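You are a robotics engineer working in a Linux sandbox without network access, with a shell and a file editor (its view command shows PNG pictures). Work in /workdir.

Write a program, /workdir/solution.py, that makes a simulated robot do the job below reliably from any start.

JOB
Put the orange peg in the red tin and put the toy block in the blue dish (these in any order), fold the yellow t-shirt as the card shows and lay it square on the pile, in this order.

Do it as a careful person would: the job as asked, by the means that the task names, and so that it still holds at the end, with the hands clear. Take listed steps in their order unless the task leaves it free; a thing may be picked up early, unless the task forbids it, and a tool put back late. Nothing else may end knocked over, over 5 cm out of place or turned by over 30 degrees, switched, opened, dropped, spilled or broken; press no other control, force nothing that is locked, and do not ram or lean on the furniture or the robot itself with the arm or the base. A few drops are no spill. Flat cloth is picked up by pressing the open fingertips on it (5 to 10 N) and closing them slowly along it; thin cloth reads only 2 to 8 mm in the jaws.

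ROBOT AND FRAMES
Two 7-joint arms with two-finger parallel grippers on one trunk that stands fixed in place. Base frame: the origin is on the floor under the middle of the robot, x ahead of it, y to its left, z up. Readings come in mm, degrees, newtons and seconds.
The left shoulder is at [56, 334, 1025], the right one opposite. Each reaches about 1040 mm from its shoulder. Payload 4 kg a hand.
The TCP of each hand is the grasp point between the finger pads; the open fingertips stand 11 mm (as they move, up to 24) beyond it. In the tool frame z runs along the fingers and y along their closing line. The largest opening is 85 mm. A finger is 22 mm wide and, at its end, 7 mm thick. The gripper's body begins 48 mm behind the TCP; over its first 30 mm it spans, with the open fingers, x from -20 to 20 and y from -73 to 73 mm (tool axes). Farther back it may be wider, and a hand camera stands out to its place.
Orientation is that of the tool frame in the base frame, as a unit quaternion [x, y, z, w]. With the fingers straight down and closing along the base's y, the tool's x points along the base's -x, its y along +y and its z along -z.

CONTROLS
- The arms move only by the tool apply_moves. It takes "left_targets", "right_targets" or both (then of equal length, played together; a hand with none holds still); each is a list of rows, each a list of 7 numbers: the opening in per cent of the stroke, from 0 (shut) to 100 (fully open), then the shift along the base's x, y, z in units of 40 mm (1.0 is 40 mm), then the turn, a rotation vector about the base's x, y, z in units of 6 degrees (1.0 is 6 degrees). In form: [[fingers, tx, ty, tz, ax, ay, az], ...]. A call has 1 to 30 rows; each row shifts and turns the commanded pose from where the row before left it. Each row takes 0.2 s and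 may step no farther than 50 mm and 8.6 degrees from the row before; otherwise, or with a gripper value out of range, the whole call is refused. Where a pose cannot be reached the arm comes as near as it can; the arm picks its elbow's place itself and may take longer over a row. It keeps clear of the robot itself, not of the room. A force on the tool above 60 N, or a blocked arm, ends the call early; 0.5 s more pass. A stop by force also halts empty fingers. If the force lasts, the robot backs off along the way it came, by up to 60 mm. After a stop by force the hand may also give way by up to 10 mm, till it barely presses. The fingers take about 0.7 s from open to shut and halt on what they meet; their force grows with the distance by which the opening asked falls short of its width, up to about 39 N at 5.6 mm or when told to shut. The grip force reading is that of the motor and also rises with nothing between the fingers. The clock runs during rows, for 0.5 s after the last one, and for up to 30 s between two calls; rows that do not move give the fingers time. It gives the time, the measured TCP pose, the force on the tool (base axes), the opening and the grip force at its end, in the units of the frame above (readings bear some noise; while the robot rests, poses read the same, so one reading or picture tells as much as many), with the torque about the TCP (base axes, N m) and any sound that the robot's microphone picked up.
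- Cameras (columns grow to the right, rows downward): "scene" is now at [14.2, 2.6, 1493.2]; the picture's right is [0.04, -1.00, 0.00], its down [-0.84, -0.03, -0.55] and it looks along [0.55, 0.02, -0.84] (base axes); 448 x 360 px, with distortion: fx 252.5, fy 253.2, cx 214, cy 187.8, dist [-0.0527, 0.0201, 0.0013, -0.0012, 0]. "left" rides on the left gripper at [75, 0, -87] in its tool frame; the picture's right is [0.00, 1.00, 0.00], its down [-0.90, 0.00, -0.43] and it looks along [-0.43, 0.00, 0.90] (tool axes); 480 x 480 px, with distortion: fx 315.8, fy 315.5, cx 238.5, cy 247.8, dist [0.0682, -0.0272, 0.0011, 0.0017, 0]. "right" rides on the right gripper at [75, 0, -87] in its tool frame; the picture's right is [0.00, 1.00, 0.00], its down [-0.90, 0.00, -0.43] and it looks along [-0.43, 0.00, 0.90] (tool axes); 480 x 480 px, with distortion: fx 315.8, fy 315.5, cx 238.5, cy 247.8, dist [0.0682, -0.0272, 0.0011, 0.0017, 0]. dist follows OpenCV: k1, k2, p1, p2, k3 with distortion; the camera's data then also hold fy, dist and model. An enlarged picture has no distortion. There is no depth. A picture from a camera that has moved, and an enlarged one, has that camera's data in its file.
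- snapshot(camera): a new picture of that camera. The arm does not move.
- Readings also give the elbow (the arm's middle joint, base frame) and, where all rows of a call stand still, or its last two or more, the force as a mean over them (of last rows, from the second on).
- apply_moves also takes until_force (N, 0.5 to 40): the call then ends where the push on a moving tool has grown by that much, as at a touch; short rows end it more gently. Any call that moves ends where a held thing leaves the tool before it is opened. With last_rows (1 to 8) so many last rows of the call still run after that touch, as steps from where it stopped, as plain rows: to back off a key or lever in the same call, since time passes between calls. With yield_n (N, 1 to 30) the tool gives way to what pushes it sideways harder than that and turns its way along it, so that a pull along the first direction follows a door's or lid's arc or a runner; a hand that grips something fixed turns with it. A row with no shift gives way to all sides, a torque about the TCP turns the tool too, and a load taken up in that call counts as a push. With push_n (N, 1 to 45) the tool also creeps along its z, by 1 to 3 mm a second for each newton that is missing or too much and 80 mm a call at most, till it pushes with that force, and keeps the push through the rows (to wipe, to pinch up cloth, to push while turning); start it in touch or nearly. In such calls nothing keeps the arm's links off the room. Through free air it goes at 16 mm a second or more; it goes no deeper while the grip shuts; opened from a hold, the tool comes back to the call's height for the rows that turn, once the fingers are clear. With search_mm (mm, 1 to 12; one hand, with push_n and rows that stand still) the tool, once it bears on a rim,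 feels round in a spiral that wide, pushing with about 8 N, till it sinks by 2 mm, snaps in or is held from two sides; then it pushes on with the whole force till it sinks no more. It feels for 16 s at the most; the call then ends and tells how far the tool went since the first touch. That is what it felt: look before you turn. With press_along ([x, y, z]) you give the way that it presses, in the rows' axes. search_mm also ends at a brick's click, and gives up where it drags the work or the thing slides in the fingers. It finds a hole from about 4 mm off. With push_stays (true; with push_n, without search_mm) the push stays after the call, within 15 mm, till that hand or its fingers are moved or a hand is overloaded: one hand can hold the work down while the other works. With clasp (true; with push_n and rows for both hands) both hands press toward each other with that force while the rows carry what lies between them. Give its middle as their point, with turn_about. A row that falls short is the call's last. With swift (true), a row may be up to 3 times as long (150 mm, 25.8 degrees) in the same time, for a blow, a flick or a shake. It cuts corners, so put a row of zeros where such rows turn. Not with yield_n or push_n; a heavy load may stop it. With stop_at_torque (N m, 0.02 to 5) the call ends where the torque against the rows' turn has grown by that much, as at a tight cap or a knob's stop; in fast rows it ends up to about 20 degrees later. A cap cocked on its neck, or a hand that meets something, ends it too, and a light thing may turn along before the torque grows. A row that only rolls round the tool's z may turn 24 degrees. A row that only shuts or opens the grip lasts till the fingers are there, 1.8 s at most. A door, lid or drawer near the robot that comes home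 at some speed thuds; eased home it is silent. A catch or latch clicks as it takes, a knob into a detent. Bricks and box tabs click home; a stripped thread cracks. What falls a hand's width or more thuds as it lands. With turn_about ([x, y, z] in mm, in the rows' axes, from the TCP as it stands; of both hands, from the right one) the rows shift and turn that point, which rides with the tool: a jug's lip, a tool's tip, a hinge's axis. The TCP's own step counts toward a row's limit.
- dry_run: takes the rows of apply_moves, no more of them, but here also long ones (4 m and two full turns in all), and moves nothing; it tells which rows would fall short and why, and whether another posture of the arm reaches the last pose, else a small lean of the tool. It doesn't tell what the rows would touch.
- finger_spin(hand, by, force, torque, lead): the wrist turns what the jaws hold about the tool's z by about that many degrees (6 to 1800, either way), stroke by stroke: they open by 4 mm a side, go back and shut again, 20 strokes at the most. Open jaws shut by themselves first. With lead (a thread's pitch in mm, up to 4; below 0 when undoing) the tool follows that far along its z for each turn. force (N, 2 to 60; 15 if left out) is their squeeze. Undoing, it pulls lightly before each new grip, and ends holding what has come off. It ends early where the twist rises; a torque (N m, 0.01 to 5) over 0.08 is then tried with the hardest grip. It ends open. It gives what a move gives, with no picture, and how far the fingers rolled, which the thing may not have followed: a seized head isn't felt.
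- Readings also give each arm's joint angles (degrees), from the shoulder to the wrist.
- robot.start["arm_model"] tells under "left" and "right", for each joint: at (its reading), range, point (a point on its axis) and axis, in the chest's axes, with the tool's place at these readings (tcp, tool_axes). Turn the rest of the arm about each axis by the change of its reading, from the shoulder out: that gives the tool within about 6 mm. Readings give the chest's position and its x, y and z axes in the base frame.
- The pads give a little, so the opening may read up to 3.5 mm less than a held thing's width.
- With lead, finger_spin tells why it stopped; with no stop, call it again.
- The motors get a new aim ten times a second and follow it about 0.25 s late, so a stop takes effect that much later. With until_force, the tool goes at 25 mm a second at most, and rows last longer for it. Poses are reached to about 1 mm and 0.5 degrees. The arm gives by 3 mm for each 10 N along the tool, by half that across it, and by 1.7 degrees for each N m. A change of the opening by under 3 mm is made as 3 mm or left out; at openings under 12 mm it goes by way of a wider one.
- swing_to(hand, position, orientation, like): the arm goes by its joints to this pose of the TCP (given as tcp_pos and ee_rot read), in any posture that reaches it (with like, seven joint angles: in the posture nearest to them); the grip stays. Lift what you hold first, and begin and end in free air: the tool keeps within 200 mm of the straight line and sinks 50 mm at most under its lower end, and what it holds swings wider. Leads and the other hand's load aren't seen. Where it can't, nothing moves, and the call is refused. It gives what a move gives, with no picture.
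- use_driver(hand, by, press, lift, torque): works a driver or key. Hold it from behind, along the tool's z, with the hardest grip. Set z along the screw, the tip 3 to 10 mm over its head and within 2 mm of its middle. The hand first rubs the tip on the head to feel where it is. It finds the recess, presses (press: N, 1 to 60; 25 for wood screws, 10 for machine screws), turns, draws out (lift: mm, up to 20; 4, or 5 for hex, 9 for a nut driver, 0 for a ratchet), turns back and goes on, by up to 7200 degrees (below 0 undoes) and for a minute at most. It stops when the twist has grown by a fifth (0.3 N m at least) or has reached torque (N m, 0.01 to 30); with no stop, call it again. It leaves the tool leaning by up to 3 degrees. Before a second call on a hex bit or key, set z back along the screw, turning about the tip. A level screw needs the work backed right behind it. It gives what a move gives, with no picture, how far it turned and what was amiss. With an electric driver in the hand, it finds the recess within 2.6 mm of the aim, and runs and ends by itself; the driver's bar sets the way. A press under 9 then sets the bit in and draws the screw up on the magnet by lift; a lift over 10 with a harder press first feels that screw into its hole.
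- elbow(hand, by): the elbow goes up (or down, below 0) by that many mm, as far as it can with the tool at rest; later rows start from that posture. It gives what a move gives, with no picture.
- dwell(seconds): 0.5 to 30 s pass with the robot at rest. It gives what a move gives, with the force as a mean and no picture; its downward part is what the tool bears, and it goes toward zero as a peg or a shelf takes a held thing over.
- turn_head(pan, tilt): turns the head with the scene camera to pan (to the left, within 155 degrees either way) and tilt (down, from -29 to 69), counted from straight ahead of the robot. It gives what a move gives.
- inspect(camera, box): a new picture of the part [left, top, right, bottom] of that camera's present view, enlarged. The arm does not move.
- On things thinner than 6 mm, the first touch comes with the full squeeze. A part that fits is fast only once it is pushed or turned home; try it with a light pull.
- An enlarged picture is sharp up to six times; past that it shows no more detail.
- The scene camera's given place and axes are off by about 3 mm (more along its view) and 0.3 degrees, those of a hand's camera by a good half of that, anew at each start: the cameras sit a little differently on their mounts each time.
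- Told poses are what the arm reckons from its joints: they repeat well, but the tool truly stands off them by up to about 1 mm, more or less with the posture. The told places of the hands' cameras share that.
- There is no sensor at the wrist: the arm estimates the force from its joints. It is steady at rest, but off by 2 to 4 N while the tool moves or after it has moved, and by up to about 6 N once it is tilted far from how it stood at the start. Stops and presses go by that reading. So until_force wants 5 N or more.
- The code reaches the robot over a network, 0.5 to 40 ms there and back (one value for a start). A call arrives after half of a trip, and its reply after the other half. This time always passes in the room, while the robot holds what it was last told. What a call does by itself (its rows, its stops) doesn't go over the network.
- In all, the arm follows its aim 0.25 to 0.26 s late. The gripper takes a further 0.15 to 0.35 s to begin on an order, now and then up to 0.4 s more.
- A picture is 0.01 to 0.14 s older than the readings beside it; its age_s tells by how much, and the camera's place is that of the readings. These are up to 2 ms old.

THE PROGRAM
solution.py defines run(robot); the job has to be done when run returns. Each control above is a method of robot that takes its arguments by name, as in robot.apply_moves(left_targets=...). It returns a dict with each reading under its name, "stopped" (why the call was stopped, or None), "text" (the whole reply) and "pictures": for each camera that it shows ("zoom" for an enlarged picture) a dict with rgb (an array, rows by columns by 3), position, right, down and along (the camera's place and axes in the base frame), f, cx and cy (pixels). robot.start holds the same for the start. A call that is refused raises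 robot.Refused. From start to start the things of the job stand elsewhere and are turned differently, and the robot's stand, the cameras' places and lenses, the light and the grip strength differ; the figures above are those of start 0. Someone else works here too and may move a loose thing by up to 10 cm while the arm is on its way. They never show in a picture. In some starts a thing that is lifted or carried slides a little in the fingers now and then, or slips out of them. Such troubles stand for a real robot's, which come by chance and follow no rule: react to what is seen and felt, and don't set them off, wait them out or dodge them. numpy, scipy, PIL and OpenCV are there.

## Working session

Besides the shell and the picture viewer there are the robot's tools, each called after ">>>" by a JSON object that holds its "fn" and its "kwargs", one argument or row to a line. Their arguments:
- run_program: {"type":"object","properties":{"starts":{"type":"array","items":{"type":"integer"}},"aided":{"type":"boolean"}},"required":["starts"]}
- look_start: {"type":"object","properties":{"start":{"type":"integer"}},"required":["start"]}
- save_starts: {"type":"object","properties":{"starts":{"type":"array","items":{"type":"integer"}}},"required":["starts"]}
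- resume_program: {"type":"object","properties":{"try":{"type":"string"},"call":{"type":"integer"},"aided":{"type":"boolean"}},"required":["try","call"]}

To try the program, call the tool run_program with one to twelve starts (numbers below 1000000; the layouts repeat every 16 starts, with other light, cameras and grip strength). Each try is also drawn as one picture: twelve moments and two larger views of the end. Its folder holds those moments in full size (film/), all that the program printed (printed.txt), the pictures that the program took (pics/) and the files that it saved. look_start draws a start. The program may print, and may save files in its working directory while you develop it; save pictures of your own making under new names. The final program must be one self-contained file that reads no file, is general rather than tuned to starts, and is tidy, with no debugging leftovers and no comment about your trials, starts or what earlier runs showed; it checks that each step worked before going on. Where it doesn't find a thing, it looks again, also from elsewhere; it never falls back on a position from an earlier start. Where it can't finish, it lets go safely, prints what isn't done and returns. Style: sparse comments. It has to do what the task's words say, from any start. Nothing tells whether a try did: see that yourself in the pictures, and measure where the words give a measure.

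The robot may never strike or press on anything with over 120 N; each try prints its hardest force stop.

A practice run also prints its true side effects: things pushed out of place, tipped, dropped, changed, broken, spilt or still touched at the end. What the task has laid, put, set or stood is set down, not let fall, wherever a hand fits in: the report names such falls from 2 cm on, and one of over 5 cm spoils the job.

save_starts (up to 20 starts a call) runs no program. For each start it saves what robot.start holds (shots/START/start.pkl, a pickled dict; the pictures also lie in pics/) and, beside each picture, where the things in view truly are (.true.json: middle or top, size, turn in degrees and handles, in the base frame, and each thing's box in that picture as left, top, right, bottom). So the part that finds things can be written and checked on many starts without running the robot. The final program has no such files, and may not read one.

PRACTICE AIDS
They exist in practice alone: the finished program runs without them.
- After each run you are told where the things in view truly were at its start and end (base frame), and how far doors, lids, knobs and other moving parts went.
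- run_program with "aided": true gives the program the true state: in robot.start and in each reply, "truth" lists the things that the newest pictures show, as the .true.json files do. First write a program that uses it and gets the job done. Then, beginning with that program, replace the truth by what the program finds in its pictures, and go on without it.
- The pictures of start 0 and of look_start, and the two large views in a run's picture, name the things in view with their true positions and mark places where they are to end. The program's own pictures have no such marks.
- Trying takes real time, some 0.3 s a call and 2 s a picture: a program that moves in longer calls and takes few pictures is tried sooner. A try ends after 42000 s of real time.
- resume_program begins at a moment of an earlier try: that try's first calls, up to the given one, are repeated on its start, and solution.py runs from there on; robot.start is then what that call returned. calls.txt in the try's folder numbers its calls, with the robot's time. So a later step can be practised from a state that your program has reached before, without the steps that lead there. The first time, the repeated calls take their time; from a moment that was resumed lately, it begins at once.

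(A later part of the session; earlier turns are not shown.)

>>> {"fn": "run_program", "kwargs": {
  "starts": [1,17,33,49,65,81,97,113,129,145,161,177]
}}

```text
start 1: the program ran to its end; ended at 103 s after 72 calls; force stops 0; side effects: none; picture: runs/015_start1/film.png
truly, at the start (base frame, mm): orange peg middle [466.0, 226.0, 748.0], turned 7.0 degrees; red tin top [501.0, 402.0, 744.0], turned -116.0 degrees; toy block middle [700.0, -307.0, 756.0], turned -131.0 degrees; blue dish top [695.0, -420.0, 744.0], turned -90.0 degrees; yellow t-shirt middle [625.0, -10.0, 742.0], its own corners (two of the hem, then the upper outer ends) [[420.0, 141.0, 742.0], [420.0, -161.0, 743.0], [726.0, -240.0, 743.0], [726.0, 220.0, 743.0]], the middle of its top edge [805.0, -10.0, 742.0], 100% lying open; folded green t-shirt middle [531.0, -380.0, 791.0], turned -90.0 degrees; folded cream t-shirt middle [532.0, -375.0, 770.0], turned -89.0 degrees; folded blue t-shirt middle [527.0, -381.0, 750.0], turned -91.0 degrees; red tin middle [501.0, 402.0, 760.0], turned -116.0 degrees; blue dish middle [695.0, -420.0, 750.0], turned -90.0 degrees
truly, at the end (base frame, mm): orange peg middle [502.0, 404.0, 752.0], turned 13.0 degrees; red tin top [501.0, 402.0, 744.0], turned -116.0 degrees; toy block middle [703.0, -419.0, 760.0], turned 172.0 degrees; blue dish top [695.0, -420.0, 744.0], turned -90.0 degrees; yellow t-shirt middle [547.0, -2.0, 743.0], its own corners (two of the hem, then the upper outer ends) [[745.0, 144.0, 742.0], [715.0, -139.0, 752.0], [445.0, -224.0, 750.0], [450.0, 222.0, 748.0]], the middle of its top edge [378.0, -1.0, 733.0], 98% lying open; folded green t-shirt middle [531.0, -380.0, 791.0], turned -90.0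 degrees; red tin middle [501.0, 402.0, 760.0], turned -116.0 degrees; folded cream t-shirt middle [532.0, -375.0, 770.0], turned -89.0 degrees; folded blue t-shirt middle [527.0, -381.0, 750.0], turned -91.0 degrees; blue dish middle [695.0, -420.0, 750.0], turned -90.0 degrees

start 17: the program ran to its end; ended at 110 s after 72 calls; force stops 0; side effects: none; picture: runs/015_start17/film.png
truly, at the start (base frame, mm): orange peg middle [466.0, 226.0, 748.0], turned 7.0 degrees; red tin top [501.0, 402.0, 744.0], turned -116.0 degrees; toy block middle [700.0, -307.0, 756.0], turned -131.0 degrees; blue dish top [695.0, -420.0, 744.0], turned -90.0 degrees; yellow t-shirt middle [625.0, -10.0, 742.0], its own corners (two of the hem, then the upper outer ends) [[420.0, 141.0, 742.0], [420.0, -161.0, 743.0], [726.0, -240.0, 743.0], [726.0, 220.0, 743.0]], the middle of its top edge [805.0, -10.0, 742.0], 100% lying open; red tin middle [501.0, 402.0, 760.0], turned -116.0 degrees; folded green t-shirt middle [531.0, -380.0, 791.0], turned -90.0 degrees; folded cream t-shirt middle [532.0, -375.0, 770.0], turned -89.0 degrees; folded blue t-shirt middle [527.0, -381.0, 750.0], turned -91.0 degrees
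truly, at the end (base frame, mm): orange peg middle [504.0, 402.0, 752.0], turned 12.0 degrees; red tin top [501.0, 402.0, 744.0], turned -116.0 degrees; toy block middle [697.0, -421.0, 760.0], turned 172.0 degrees; blue dish top [695.0, -420.0, 744.0], turned -90.0 degrees; yellow t-shirt middle [561.0, -1.0, 743.0], its own corners (two of the hem, then the upper outer ends) [[755.0, 153.0, 742.0], [762.0, -140.0, 744.0], [471.0, -227.0, 751.0], [460.0, 218.0, 751.0]], the middle of its top edge [390.0, -6.0, 742.0], 99% lying open; folded green t-shirt middle [531.0, -380.0, 791.0], turned -90.0 degrees; red tin middle [501.0, 402.0, 760.0], turned -116.0 degrees; folded cream t-shirt middle [532.0, -375.0, 770.0], turned -89.0 degrees; folded blue t-shirt middle [527.0, -381.0, 750.0], turned -91.0 degrees; blue dish middle [695.0, -420.0, 750.0], turned -90.0 degrees

start 33: the program ran to its end; ended at 103 s after 72 calls; force stops 0; side effects: none; picture: runs/015_start33/film.png
truly, at the start (base frame, mm): orange peg middle [466.0, 226.0, 748.0], turned 7.0 degrees; red tin top [501.0, 402.0, 744.0], turned -116.0 degrees; toy block middle [700.0, -307.0, 756.0], turned -131.0 degrees; blue dish top [695.0, -420.0, 744.0], turned -90.0 degrees; yellow t-shirt middle [625.0, -10.0, 742.0], its own corners (two of the hem, then the upper outer ends) [[420.0, 141.0, 742.0], [420.0, -161.0, 743.0], [726.0, -240.0, 743.0], [726.0, 220.0, 743.0]], the middle of its top edge [805.0, -10.0, 742.0], 100% lying open; folded green t-shirt middle [530.0, -380.0, 791.0], turned -90.0 degrees; folded cream t-shirt middle [532.0, -375.0, 770.0], turned -89.0 degrees; folded blue t-shirt middle [527.0, -381.0, 750.0], turned -91.0 degrees; red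 tin middle [501.0, 402.0, 760.0], turned -116.0 degrees; blue dish middle [695.0, -420.0, 750.0], turned -90.0 degrees
truly, at the end (base frame, mm): orange peg middle [503.0, 399.0, 752.0], turned 9.0 degrees; red tin top [501.0, 402.0, 744.0], turned -116.0 degrees; toy block middle [698.0, -421.0, 760.0], turned 172.0 degrees; blue dish top [695.0, -420.0, 744.0], turned -90.0 degrees; yellow t-shirt middle [579.0, 5.0, 743.0], its own corners (two of the hem, then the upper outer ends) [[773.0, 161.0, 742.0], [786.0, -132.0, 749.0], [492.0, -223.0, 751.0], [469.0, 223.0, 749.0]], the middle of its top edge [408.0, -3.0, 742.0], 100% lying open; folded green t-shirt middle [530.0, -380.0, 791.0], turned -90.0 degrees; red tin middle [501.0, 402.0, 760.0], turned -116.0 degrees; folded cream t-shirt middle [532.0, -375.0, 770.0], turned -89.0 degrees; folded blue t-shirt middle [527.0, -381.0, 750.0], turned -91.0 degrees; blue dish middle [695.0, -420.0, 750.0], turned -90.0 degrees

start 49: the program ran to its end; ended at 103 s after 72 calls; force stops 0; side effects: none; picture: runs/015_start49/film.png
truly, at the start (base frame, mm): orange peg middle [466.0, 226.0, 748.0], turned 7.0 degrees; red tin top [501.0, 402.0, 744.0], turned -116.0 degrees; toy block middle [700.0, -307.0, 756.0], turned -131.0 degrees; blue dish top [695.0, -420.0, 744.0], turned -90.0 degrees; yellow t-shirt middle [625.0, -10.0, 742.0], its own corners (two of the hem, then the upper outer ends) [[420.0, 141.0, 742.0], [420.0, -161.0, 743.0], [726.0, -240.0, 743.0], [726.0, 220.0, 743.0]], the middle of its top edge [805.0, -10.0, 742.0], 100% lying open; folded green t-shirt middle [530.0, -380.0, 791.0], turned -90.0 degrees; folded cream t-shirt middle [532.0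, -375.0, 770.0], turned -89.0 degrees; red tin middle [501.0, 402.0, 760.0], turned -116.0 degrees; folded blue t-shirt middle [527.0, -381.0, 750.0], turned -91.0 degrees; blue dish middle [695.0, -420.0, 750.0], turned -90.0 degrees
truly, at the end (base frame, mm): orange peg middle [504.0, 401.0, 752.0], turned 12.0 degrees; red tin top [501.0, 402.0, 744.0], turned -116.0 degrees; toy block middle [700.0, -419.0, 760.0], turned -98.0 degrees; blue dish top [695.0, -420.0, 744.0], turned -90.0 degrees; yellow t-shirt middle [541.0, 7.0, 745.0], its own corners (two of the hem, then the upper outer ends) [[735.0, 154.0, 742.0], [735.0, -137.0, 751.0], [447.0, -215.0, 752.0], [434.0, 224.0, 754.0]], the middle of its top edge [477.0, 4.0, 746.0], 86% lying open; folded green t-shirt middle [530.0, -380.0, 791.0], turned -90.0 degrees; red tin middle [501.0, 402.0, 760.0], turned -116.0 degrees; folded cream t-shirt middle [532.0, -375.0, 770.0], turned -89.0 degrees; folded blue t-shirt middle [527.0, -381.0, 750.0], turned -91.0 degrees; blue dish middle [695.0, -420.0, 750.0], turned -90.0 degrees

start 65: the program ran to its end; ended at 102 s after 72 calls; force stops 0; side effects: none; picture: runs/015_start65/film.png
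truly, at the start (base frame, mm): orange peg middle [466.0, 226.0, 748.0], turned 7.0 degrees; red tin top [501.0, 402.0, 744.0], turned -116.0 degrees; toy block middle [700.0, -307.0, 756.0], turned -131.0 degrees; blue dish top [695.0, -420.0, 744.0], turned -90.0 degrees; yellow t-shirt middle [625.0, -10.0, 742.0], its own corners (two of the hem, then the upper outer ends) [[420.0, 141.0, 742.0], [420.0, -161.0, 743.0], [726.0, -240.0, 743.0], [726.0, 220.0, 743.0]], the middle of its top edge [805.0, -10.0, 742.0], 100% lying open; folded green t-shirt middle [531.0, -380.0, 791.0], turned -90.0 degrees; folded cream t-shirt middle [532.0, -375.0, 770.0], turned -89.0 degrees; folded blue t-shirt middle [527.0, -381.0, 750.0], turned -91.0 degrees; blue dish middle [695.0, -420.0, 750.0], turned -90.0 degrees; red tin middle [501.0, 402.0, 760.0], turned -116.0 degrees
truly, at the end (base frame, mm): orange peg middle [502.0, 404.0, 752.0], turned 13.0 degrees; red tin top [501.0, 402.0, 744.0], turned -116.0 degrees; toy block middle [701.0, -420.0, 760.0], turned 172.0 degrees; blue dish top [695.0, -420.0, 744.0], turned -90.0 degrees; yellow t-shirt middle [570.0, 2.0, 744.0], its own corners (two of the hem, then the upper outer ends) [[769.0, 148.0, 742.0], [767.0, -144.0, 749.0], [476.0, -221.0, 752.0], [472.0, 224.0, 752.0]], the middle of its top edge [401.0, 3.0, 742.0], 98% lying open; folded green t-shirt middle [531.0, -380.0, 791.0], turned -90.0 degrees; red tin middle [501.0, 402.0, 760.0], turned -116.0 degrees; folded cream t-shirt middle [532.0, -375.0, 770.0], turned -89.0 degrees; folded blue t-shirt middle [527.0, -381.0, 750.0], turned -91.0 degrees; blue dish middle [695.0, -420.0, 750.0], turned -90.0 degrees

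start 81: the program ran to its end; ended at 101 s after 72 calls; force stops 0; side effects: none; picture: runs/015_start81/film.png
truly, at the start (base frame, mm): orange peg middle [466.0, 226.0, 748.0], turned 7.0 degrees; red tin top [501.0, 402.0, 744.0], turned -116.0 degrees; toy block middle [700.0, -307.0, 756.0], turned -131.0 degrees; blue dish top [695.0, -420.0, 744.0], turned -90.0 degrees; yellow t-shirt middle [625.0, -10.0, 742.0], its own corners (two of the hem, then the upper outer ends) [[420.0, 141.0, 742.0], [420.0, -161.0, 743.0], [726.0, -240.0, 743.0], [726.0, 220.0, 743.0]], the middle of its top edge [805.0, -10.0, 742.0], 100% lying open; folded green t-shirt middle [531.0, -380.0, 791.0], turned -90.0 degrees; folded cream t-shirt middle [532.0, -375.0, 770.0], turned -89.0 degrees; red tin middle [501.0, 402.0, 760.0], turned -116.0 degrees; folded blue t-shirt middle [527.0, -381.0, 750.0], turned -91.0 degrees; blue dish middle [695.0, -420.0, 750.0], turned -90.0 degrees
truly, at the end (base frame, mm): orange peg middle [502.0, 401.0, 752.0], turned 12.0 degrees; red tin top [501.0, 402.0, 744.0], turned -116.0 degrees; toy block middle [699.0, -420.0, 760.0], turned 173.0 degrees; blue dish top [695.0, -420.0, 744.0], turned -90.0 degrees; yellow t-shirt middle [590.0, -1.0, 744.0], its own corners (two of the hem, then the upper outer ends) [[778.0, 154.0, 742.0], [790.0, -143.0, 745.0], [499.0, -224.0, 753.0], [488.0, 217.0, 752.0]], the middle of its top edge [424.0, -5.0, 742.0], 98% lying open; folded green t-shirt middle [531.0, -380.0, 791.0], turned -90.0 degrees; red tin middle [501.0, 402.0, 760.0], turned -116.0 degrees; folded cream t-shirt middle [532.0, -375.0, 770.0], turned -89.0 degrees; folded blue t-shirt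 middle [527.0, -381.0, 750.0], turned -91.0 degrees; blue dish middle [695.0, -420.0, 750.0], turned -90.0 degrees

start 97: the program ran to its end; ended at 102 s after 72 calls; force stops 0; side effects: none; picture: runs/015_start97/film.png
truly, at the start (base frame, mm): orange peg middle [466.0, 226.0, 748.0], turned 7.0 degrees; red tin top [501.0, 402.0, 744.0], turned -116.0 degrees; toy block middle [700.0, -307.0, 756.0], turned -131.0 degrees; blue dish top [695.0, -420.0, 744.0], turned -90.0 degrees; yellow t-shirt middle [625.0, -10.0, 742.0], its own corners (two of the hem, then the upper outer ends) [[420.0, 141.0, 742.0], [420.0, -161.0, 743.0], [726.0, -240.0, 743.0], [726.0, 220.0, 743.0]], the middle of its top edge [805.0, -10.0, 742.0], 100% lying open; folded green t-shirt middle [530.0, -380.0, 791.0], turned -90.0 degrees; folded cream t-shirt middle [532.0, -375.0, 770.0], turned -89.0 degrees; folded blue t-shirt middle [527.0, -381.0, 750.0], turned -91.0 degrees; red tin middle [501.0, 402.0, 760.0], turned -116.0 degrees; blue dish middle [695.0, -420.0, 750.0], turned -90.0 degrees
truly, at the end (base frame, mm): orange peg middle [503.0, 402.0, 752.0], turned 10.0 degrees; red tin top [501.0, 402.0, 744.0], turned -116.0 degrees; toy block middle [699.0, -420.0, 760.0], turned 172.0 degrees; blue dish top [695.0, -420.0, 744.0], turned -90.0 degrees; yellow t-shirt middle [535.0, -2.0, 745.0], its own corners (two of the hem, then the upper outer ends) [[729.0, 144.0, 742.0], [727.0, -149.0, 742.0], [423.0, -221.0, 752.0], [434.0, 218.0, 754.0]], the middle of its top edge [487.0, -2.0, 747.0], 85% lying open; folded green t-shirt middle [530.0, -380.0, 791.0], turned -90.0 degrees; red tin middle [501.0, 402.0, 760.0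], turned -116.0 degrees; folded cream t-shirt middle [532.0, -375.0, 770.0], turned -89.0 degrees; folded blue t-shirt middle [527.0, -381.0, 750.0], turned -91.0 degrees; blue dish middle [695.0, -420.0, 750.0], turned -90.0 degrees

start 113: the program ran to its end; ended at 107 s after 72 calls; force stops 0; side effects: none; picture: runs/015_start113/film.png
truly, at the start (base frame, mm): orange peg middle [466.0, 226.0, 748.0], turned 7.0 degrees; red tin top [501.0, 402.0, 744.0], turned -116.0 degrees; toy block middle [700.0, -307.0, 756.0], turned -131.0 degrees; blue dish top [695.0, -420.0, 744.0], turned -90.0 degrees; yellow t-shirt middle [625.0, -10.0, 742.0], its own corners (two of the hem, then the upper outer ends) [[420.0, 141.0, 742.0], [420.0, -161.0, 743.0], [726.0, -240.0, 743.0], [726.0, 220.0, 743.0]], the middle of its top edge [805.0, -10.0, 742.0], 100% lying open; folded green t-shirt middle [530.0, -380.0, 791.0], turned -90.0 degrees; folded cream t-shirt middle [532.0, -375.0, 770.0], turned -89.0 degrees; folded blue t-shirt middle [527.0, -381.0, 750.0], turned -91.0 degrees; red tin middle [501.0, 402.0, 760.0], turned -116.0 degrees; blue dish middle [695.0, -420.0, 750.0], turned -90.0 degrees
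truly, at the end (base frame, mm): orange peg middle [503.0, 401.0, 752.0], turned 9.0 degrees; red tin top [501.0, 402.0, 744.0], turned -116.0 degrees; toy block middle [699.0, -419.0, 760.0], turned 172.0 degrees; blue dish top [695.0, -420.0, 744.0], turned -90.0 degrees; yellow t-shirt middle [561.0, 0.0, 745.0], its own corners (two of the hem, then the upper outer ends) [[755.0, 148.0, 742.0], [754.0, -147.0, 744.0], [459.0, -220.0, 754.0], [459.0, 221.0, 753.0]], the middle of its top edge [507.0, 0.0, 746.0], 86% lying open; folded green t-shirt middle [530.0, -380.0, 791.0], turned -90.0 degrees; red tin middle [501.0, 402.0, 760.0], turned -116.0 degrees; folded cream t-shirt middle [532.0, -375.0, 770.0], turned -89.0 degrees; folded blue t-shirt middle [527.0, -381.0, 750.0], turned -91.0 degrees; blue dish middle [695.0, -420.0, 750.0], turned -90.0 degrees

start 129: the program ran to its end; ended at 107 s after 72 calls; force stops 0; side effects: none; picture: runs/015_start129/film.png
truly, at the start (base frame, mm): orange peg middle [466.0, 226.0, 748.0], turned 7.0 degrees; red tin top [501.0, 402.0, 744.0], turned -116.0 degrees; toy block middle [700.0, -307.0, 756.0], turned -131.0 degrees; blue dish top [695.0, -420.0, 744.0], turned -90.0 degrees; yellow t-shirt middle [625.0, -10.0, 742.0], its own corners (two of the hem, then the upper outer ends) [[420.0, 141.0, 742.0], [420.0, -161.0, 743.0], [726.0, -240.0, 743.0], [726.0, 220.0, 743.0]], the middle of its top edge [805.0, -10.0, 742.0], 100% lying open; folded green t-shirt middle [530.0, -380.0, 791.0], turned -90.0 degrees; folded cream t-shirt middle [532.0, -375.0, 770.0], turned -89.0 degrees; red tin middle [501.0, 402.0, 760.0], turned -116.0 degrees; folded blue t-shirt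 middle [527.0, -381.0, 750.0], turned -91.0 degrees
truly, at the end (base frame, mm): orange peg middle [502.0, 402.0, 752.0], turned 13.0 degrees; red tin top [501.0, 402.0, 744.0], turned -116.0 degrees; toy block middle [704.0, -420.0, 760.0], turned 172.0 degrees; blue dish top [695.0, -420.0, 744.0], turned -90.0 degrees; yellow t-shirt middle [572.0, 14.0, 745.0], its own corners (two of the hem, then the upper outer ends) [[763.0, 161.0, 742.0], [763.0, -119.0, 749.0], [521.0, -174.0, 741.0], [529.0, 115.0, 764.0]], the middle of its top edge [407.0, 5.0, 742.0], 89% lying open; folded green t-shirt middle [530.0, -380.0, 791.0], turned -90.0 degrees; red tin middle [501.0, 402.0, 760.0], turned -116.0 degrees; folded cream t-shirt middle [532.0, -375.0, 770.0], turned -89.0 degrees; folded blue t-shirt middle [527.0, -381.0, 750.0], turned -91.0 degrees; blue dish middle [695.0, -420.0, 750.0], turned -90.0 degrees

start 145: the program ran to its end; ended at 104 s after 72 calls; force stops 0; side effects: none; picture: runs/015_start145/film.png
truly, at the start (base frame, mm): orange peg middle [466.0, 226.0, 748.0], turned 7.0 degrees; red tin top [501.0, 402.0, 744.0], turned -116.0 degrees; toy block middle [700.0, -307.0, 756.0], turned -131.0 degrees; blue dish top [695.0, -420.0, 744.0], turned -90.0 degrees; yellow t-shirt middle [625.0, -10.0, 742.0], its own corners (two of the hem, then the upper outer ends) [[420.0, 141.0, 742.0], [420.0, -161.0, 743.0], [726.0, -240.0, 743.0], [726.0, 220.0, 743.0]], the middle of its top edge [805.0, -10.0, 742.0], 100% lying open; folded green t-shirt middle [530.0, -380.0, 791.0], turned -90.0 degrees; folded cream t-shirt middle [532.0, -375.0, 770.0], turned -89.0 degrees; folded blue t-shirt middle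 [527.0, -381.0, 750.0], turned -91.0 degrees; red tin middle [501.0, 402.0, 760.0], turned -116.0 degrees; blue dish middle [695.0, -420.0, 750.0], turned -90.0 degrees
truly, at the end (base frame, mm): orange peg middle [503.0, 400.0, 752.0], turned 8.0 degrees; red tin top [501.0, 402.0, 744.0], turned -116.0 degrees; toy block middle [699.0, -422.0, 760.0], turned 172.0 degrees; blue dish top [695.0, -420.0, 744.0], turned -90.0 degrees; yellow t-shirt middle [590.0, 11.0, 745.0], its own corners (two of the hem, then the upper outer ends) [[782.0, 162.0, 742.0], [777.0, -116.0, 748.0], [526.0, -196.0, 754.0], [534.0, 107.0, 764.0]], the middle of its top edge [421.0, -4.0, 742.0], 91% lying open; folded green t-shirt middle [530.0, -380.0, 791.0], turned -90.0 degrees; red tin middle [501.0, 402.0, 760.0], turned -116.0 degrees; folded cream t-shirt middle [532.0, -375.0, 770.0], turned -89.0 degrees; folded blue t-shirt middle [527.0, -381.0, 750.0], turned -91.0 degrees; blue dish middle [695.0, -420.0, 750.0], turned -90.0 degrees

start 161: the program ran to its end; ended at 102 s after 72 calls; force stops 0; side effects: none; picture: runs/015_start161/film.png
truly, at the start (base frame, mm): orange peg middle [466.0, 226.0, 748.0], turned 7.0 degrees; red tin top [501.0, 402.0, 744.0], turned -116.0 degrees; toy block middle [700.0, -307.0, 756.0], turned -131.0 degrees; blue dish top [695.0, -420.0, 744.0], turned -90.0 degrees; yellow t-shirt middle [625.0, -10.0, 742.0], its own corners (two of the hem, then the upper outer ends) [[420.0, 141.0, 742.0], [420.0, -161.0, 743.0], [726.0, -240.0, 743.0], [726.0, 220.0, 743.0]], the middle of its top edge [805.0, -10.0, 742.0], 100% lying open; folded green t-shirt middle [531.0, -380.0, 791.0], turned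 -90.0 degrees; folded cream t-shirt middle [532.0, -375.0, 770.0], turned -89.0 degrees; folded blue t-shirt middle [527.0, -381.0, 750.0], turned -91.0 degrees; red tin middle [501.0, 402.0, 760.0], turned -116.0 degrees; blue dish middle [695.0, -420.0, 750.0], turned -90.0 degrees
truly, at the end (base frame, mm): orange peg middle [501.0, 403.0, 752.0], turned 11.0 degrees; red tin top [501.0, 402.0, 744.0], turned -116.0 degrees; toy block middle [697.0, -417.0, 760.0], turned 173.0 degrees; blue dish top [695.0, -420.0, 744.0], turned -90.0 degrees; yellow t-shirt middle [569.0, -3.0, 743.0], its own corners (two of the hem, then the upper outer ends) [[773.0, 144.0, 742.0], [769.0, -153.0, 746.0], [461.0, -224.0, 749.0], [468.0, 221.0, 749.0]], the middle of its top edge [397.0, 0.0, 742.0], 100% lying open; folded green t-shirt middle [531.0, -380.0, 791.0], turned -90.0 degrees; red tin middle [501.0, 402.0, 760.0], turned -116.0 degrees; folded cream t-shirt middle [532.0, -375.0, 770.0], turned -89.0 degrees; folded blue t-shirt middle [527.0, -381.0, 750.0], turned -91.0 degrees; blue dish middle [695.0, -420.0, 750.0], turned -90.0 degrees

start 177: the program ran to its end; ended at 102 s after 72 calls; force stops 0; side effects: none; picture: runs/015_start177/film.png
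truly, at the start (base frame, mm): orange peg middle [466.0, 226.0, 748.0], turned 7.0 degrees; red tin top [501.0, 402.0, 744.0], turned -116.0 degrees; toy block middle [700.0, -307.0, 756.0], turned -131.0 degrees; blue dish top [695.0, -420.0, 744.0], turned -90.0 degrees; yellow t-shirt middle [625.0, -10.0, 742.0], its own corners (two of the hem, then the upper outer ends) [[420.0, 141.0, 742.0], [420.0, -161.0, 743.0], [726.0, -240.0, 743.0], [726.0, 220.0, 743.0]], the middle of its top edge [805.0, -10.0, 742.0], 100% lying open; folded green t-shirt middle [530.0, -380.0, 791.0], turned -90.0 degrees; folded cream t-shirt middle [532.0, -375.0, 770.0], turned -89.0 degrees; folded blue t-shirt middle [527.0, -381.0, 750.0], turned -91.0 degrees; red tin middle [501.0, 402.0, 760.0], turned -116.0 degrees; blue dish middle [695.0, -420.0, 750.0], turned -90.0 degrees
truly, at the end (base frame, mm): orange peg middle [506.0, 402.0, 752.0], turned 13.0 degrees; red tin top [501.0, 402.0, 744.0], turned -116.0 degrees; toy block middle [700.0, -419.0, 760.0], turned -98.0 degrees; blue dish top [695.0, -420.0, 744.0], turned -90.0 degrees; yellow t-shirt middle [554.0, 8.0, 743.0], its own corners (two of the hem, then the upper outer ends) [[758.0, 148.0, 742.0], [747.0, -147.0, 747.0], [442.0, -209.0, 750.0], [467.0, 230.0, 753.0]], the middle of its top edge [390.0, 17.0, 741.0], 98% lying open; folded green t-shirt middle [530.0, -380.0, 791.0], turned -90.0 degrees; red tin middle [501.0, 402.0, 760.0], turned -116.0 degrees; folded cream t-shirt middle [532.0, -375.0, 770.0], turned -89.0 degrees; folded blue t-shirt middle [527.0, -381.0, 750.0], turned -91.0 degrees; blue dish middle [695.0, -420.0, 750.0], turned -90.0 degrees
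```

```bash
cd /workdir; python3 dev/grid.py 015 zoom -1 4 440 0,0.1,1,1
```

```text
(no output)
```

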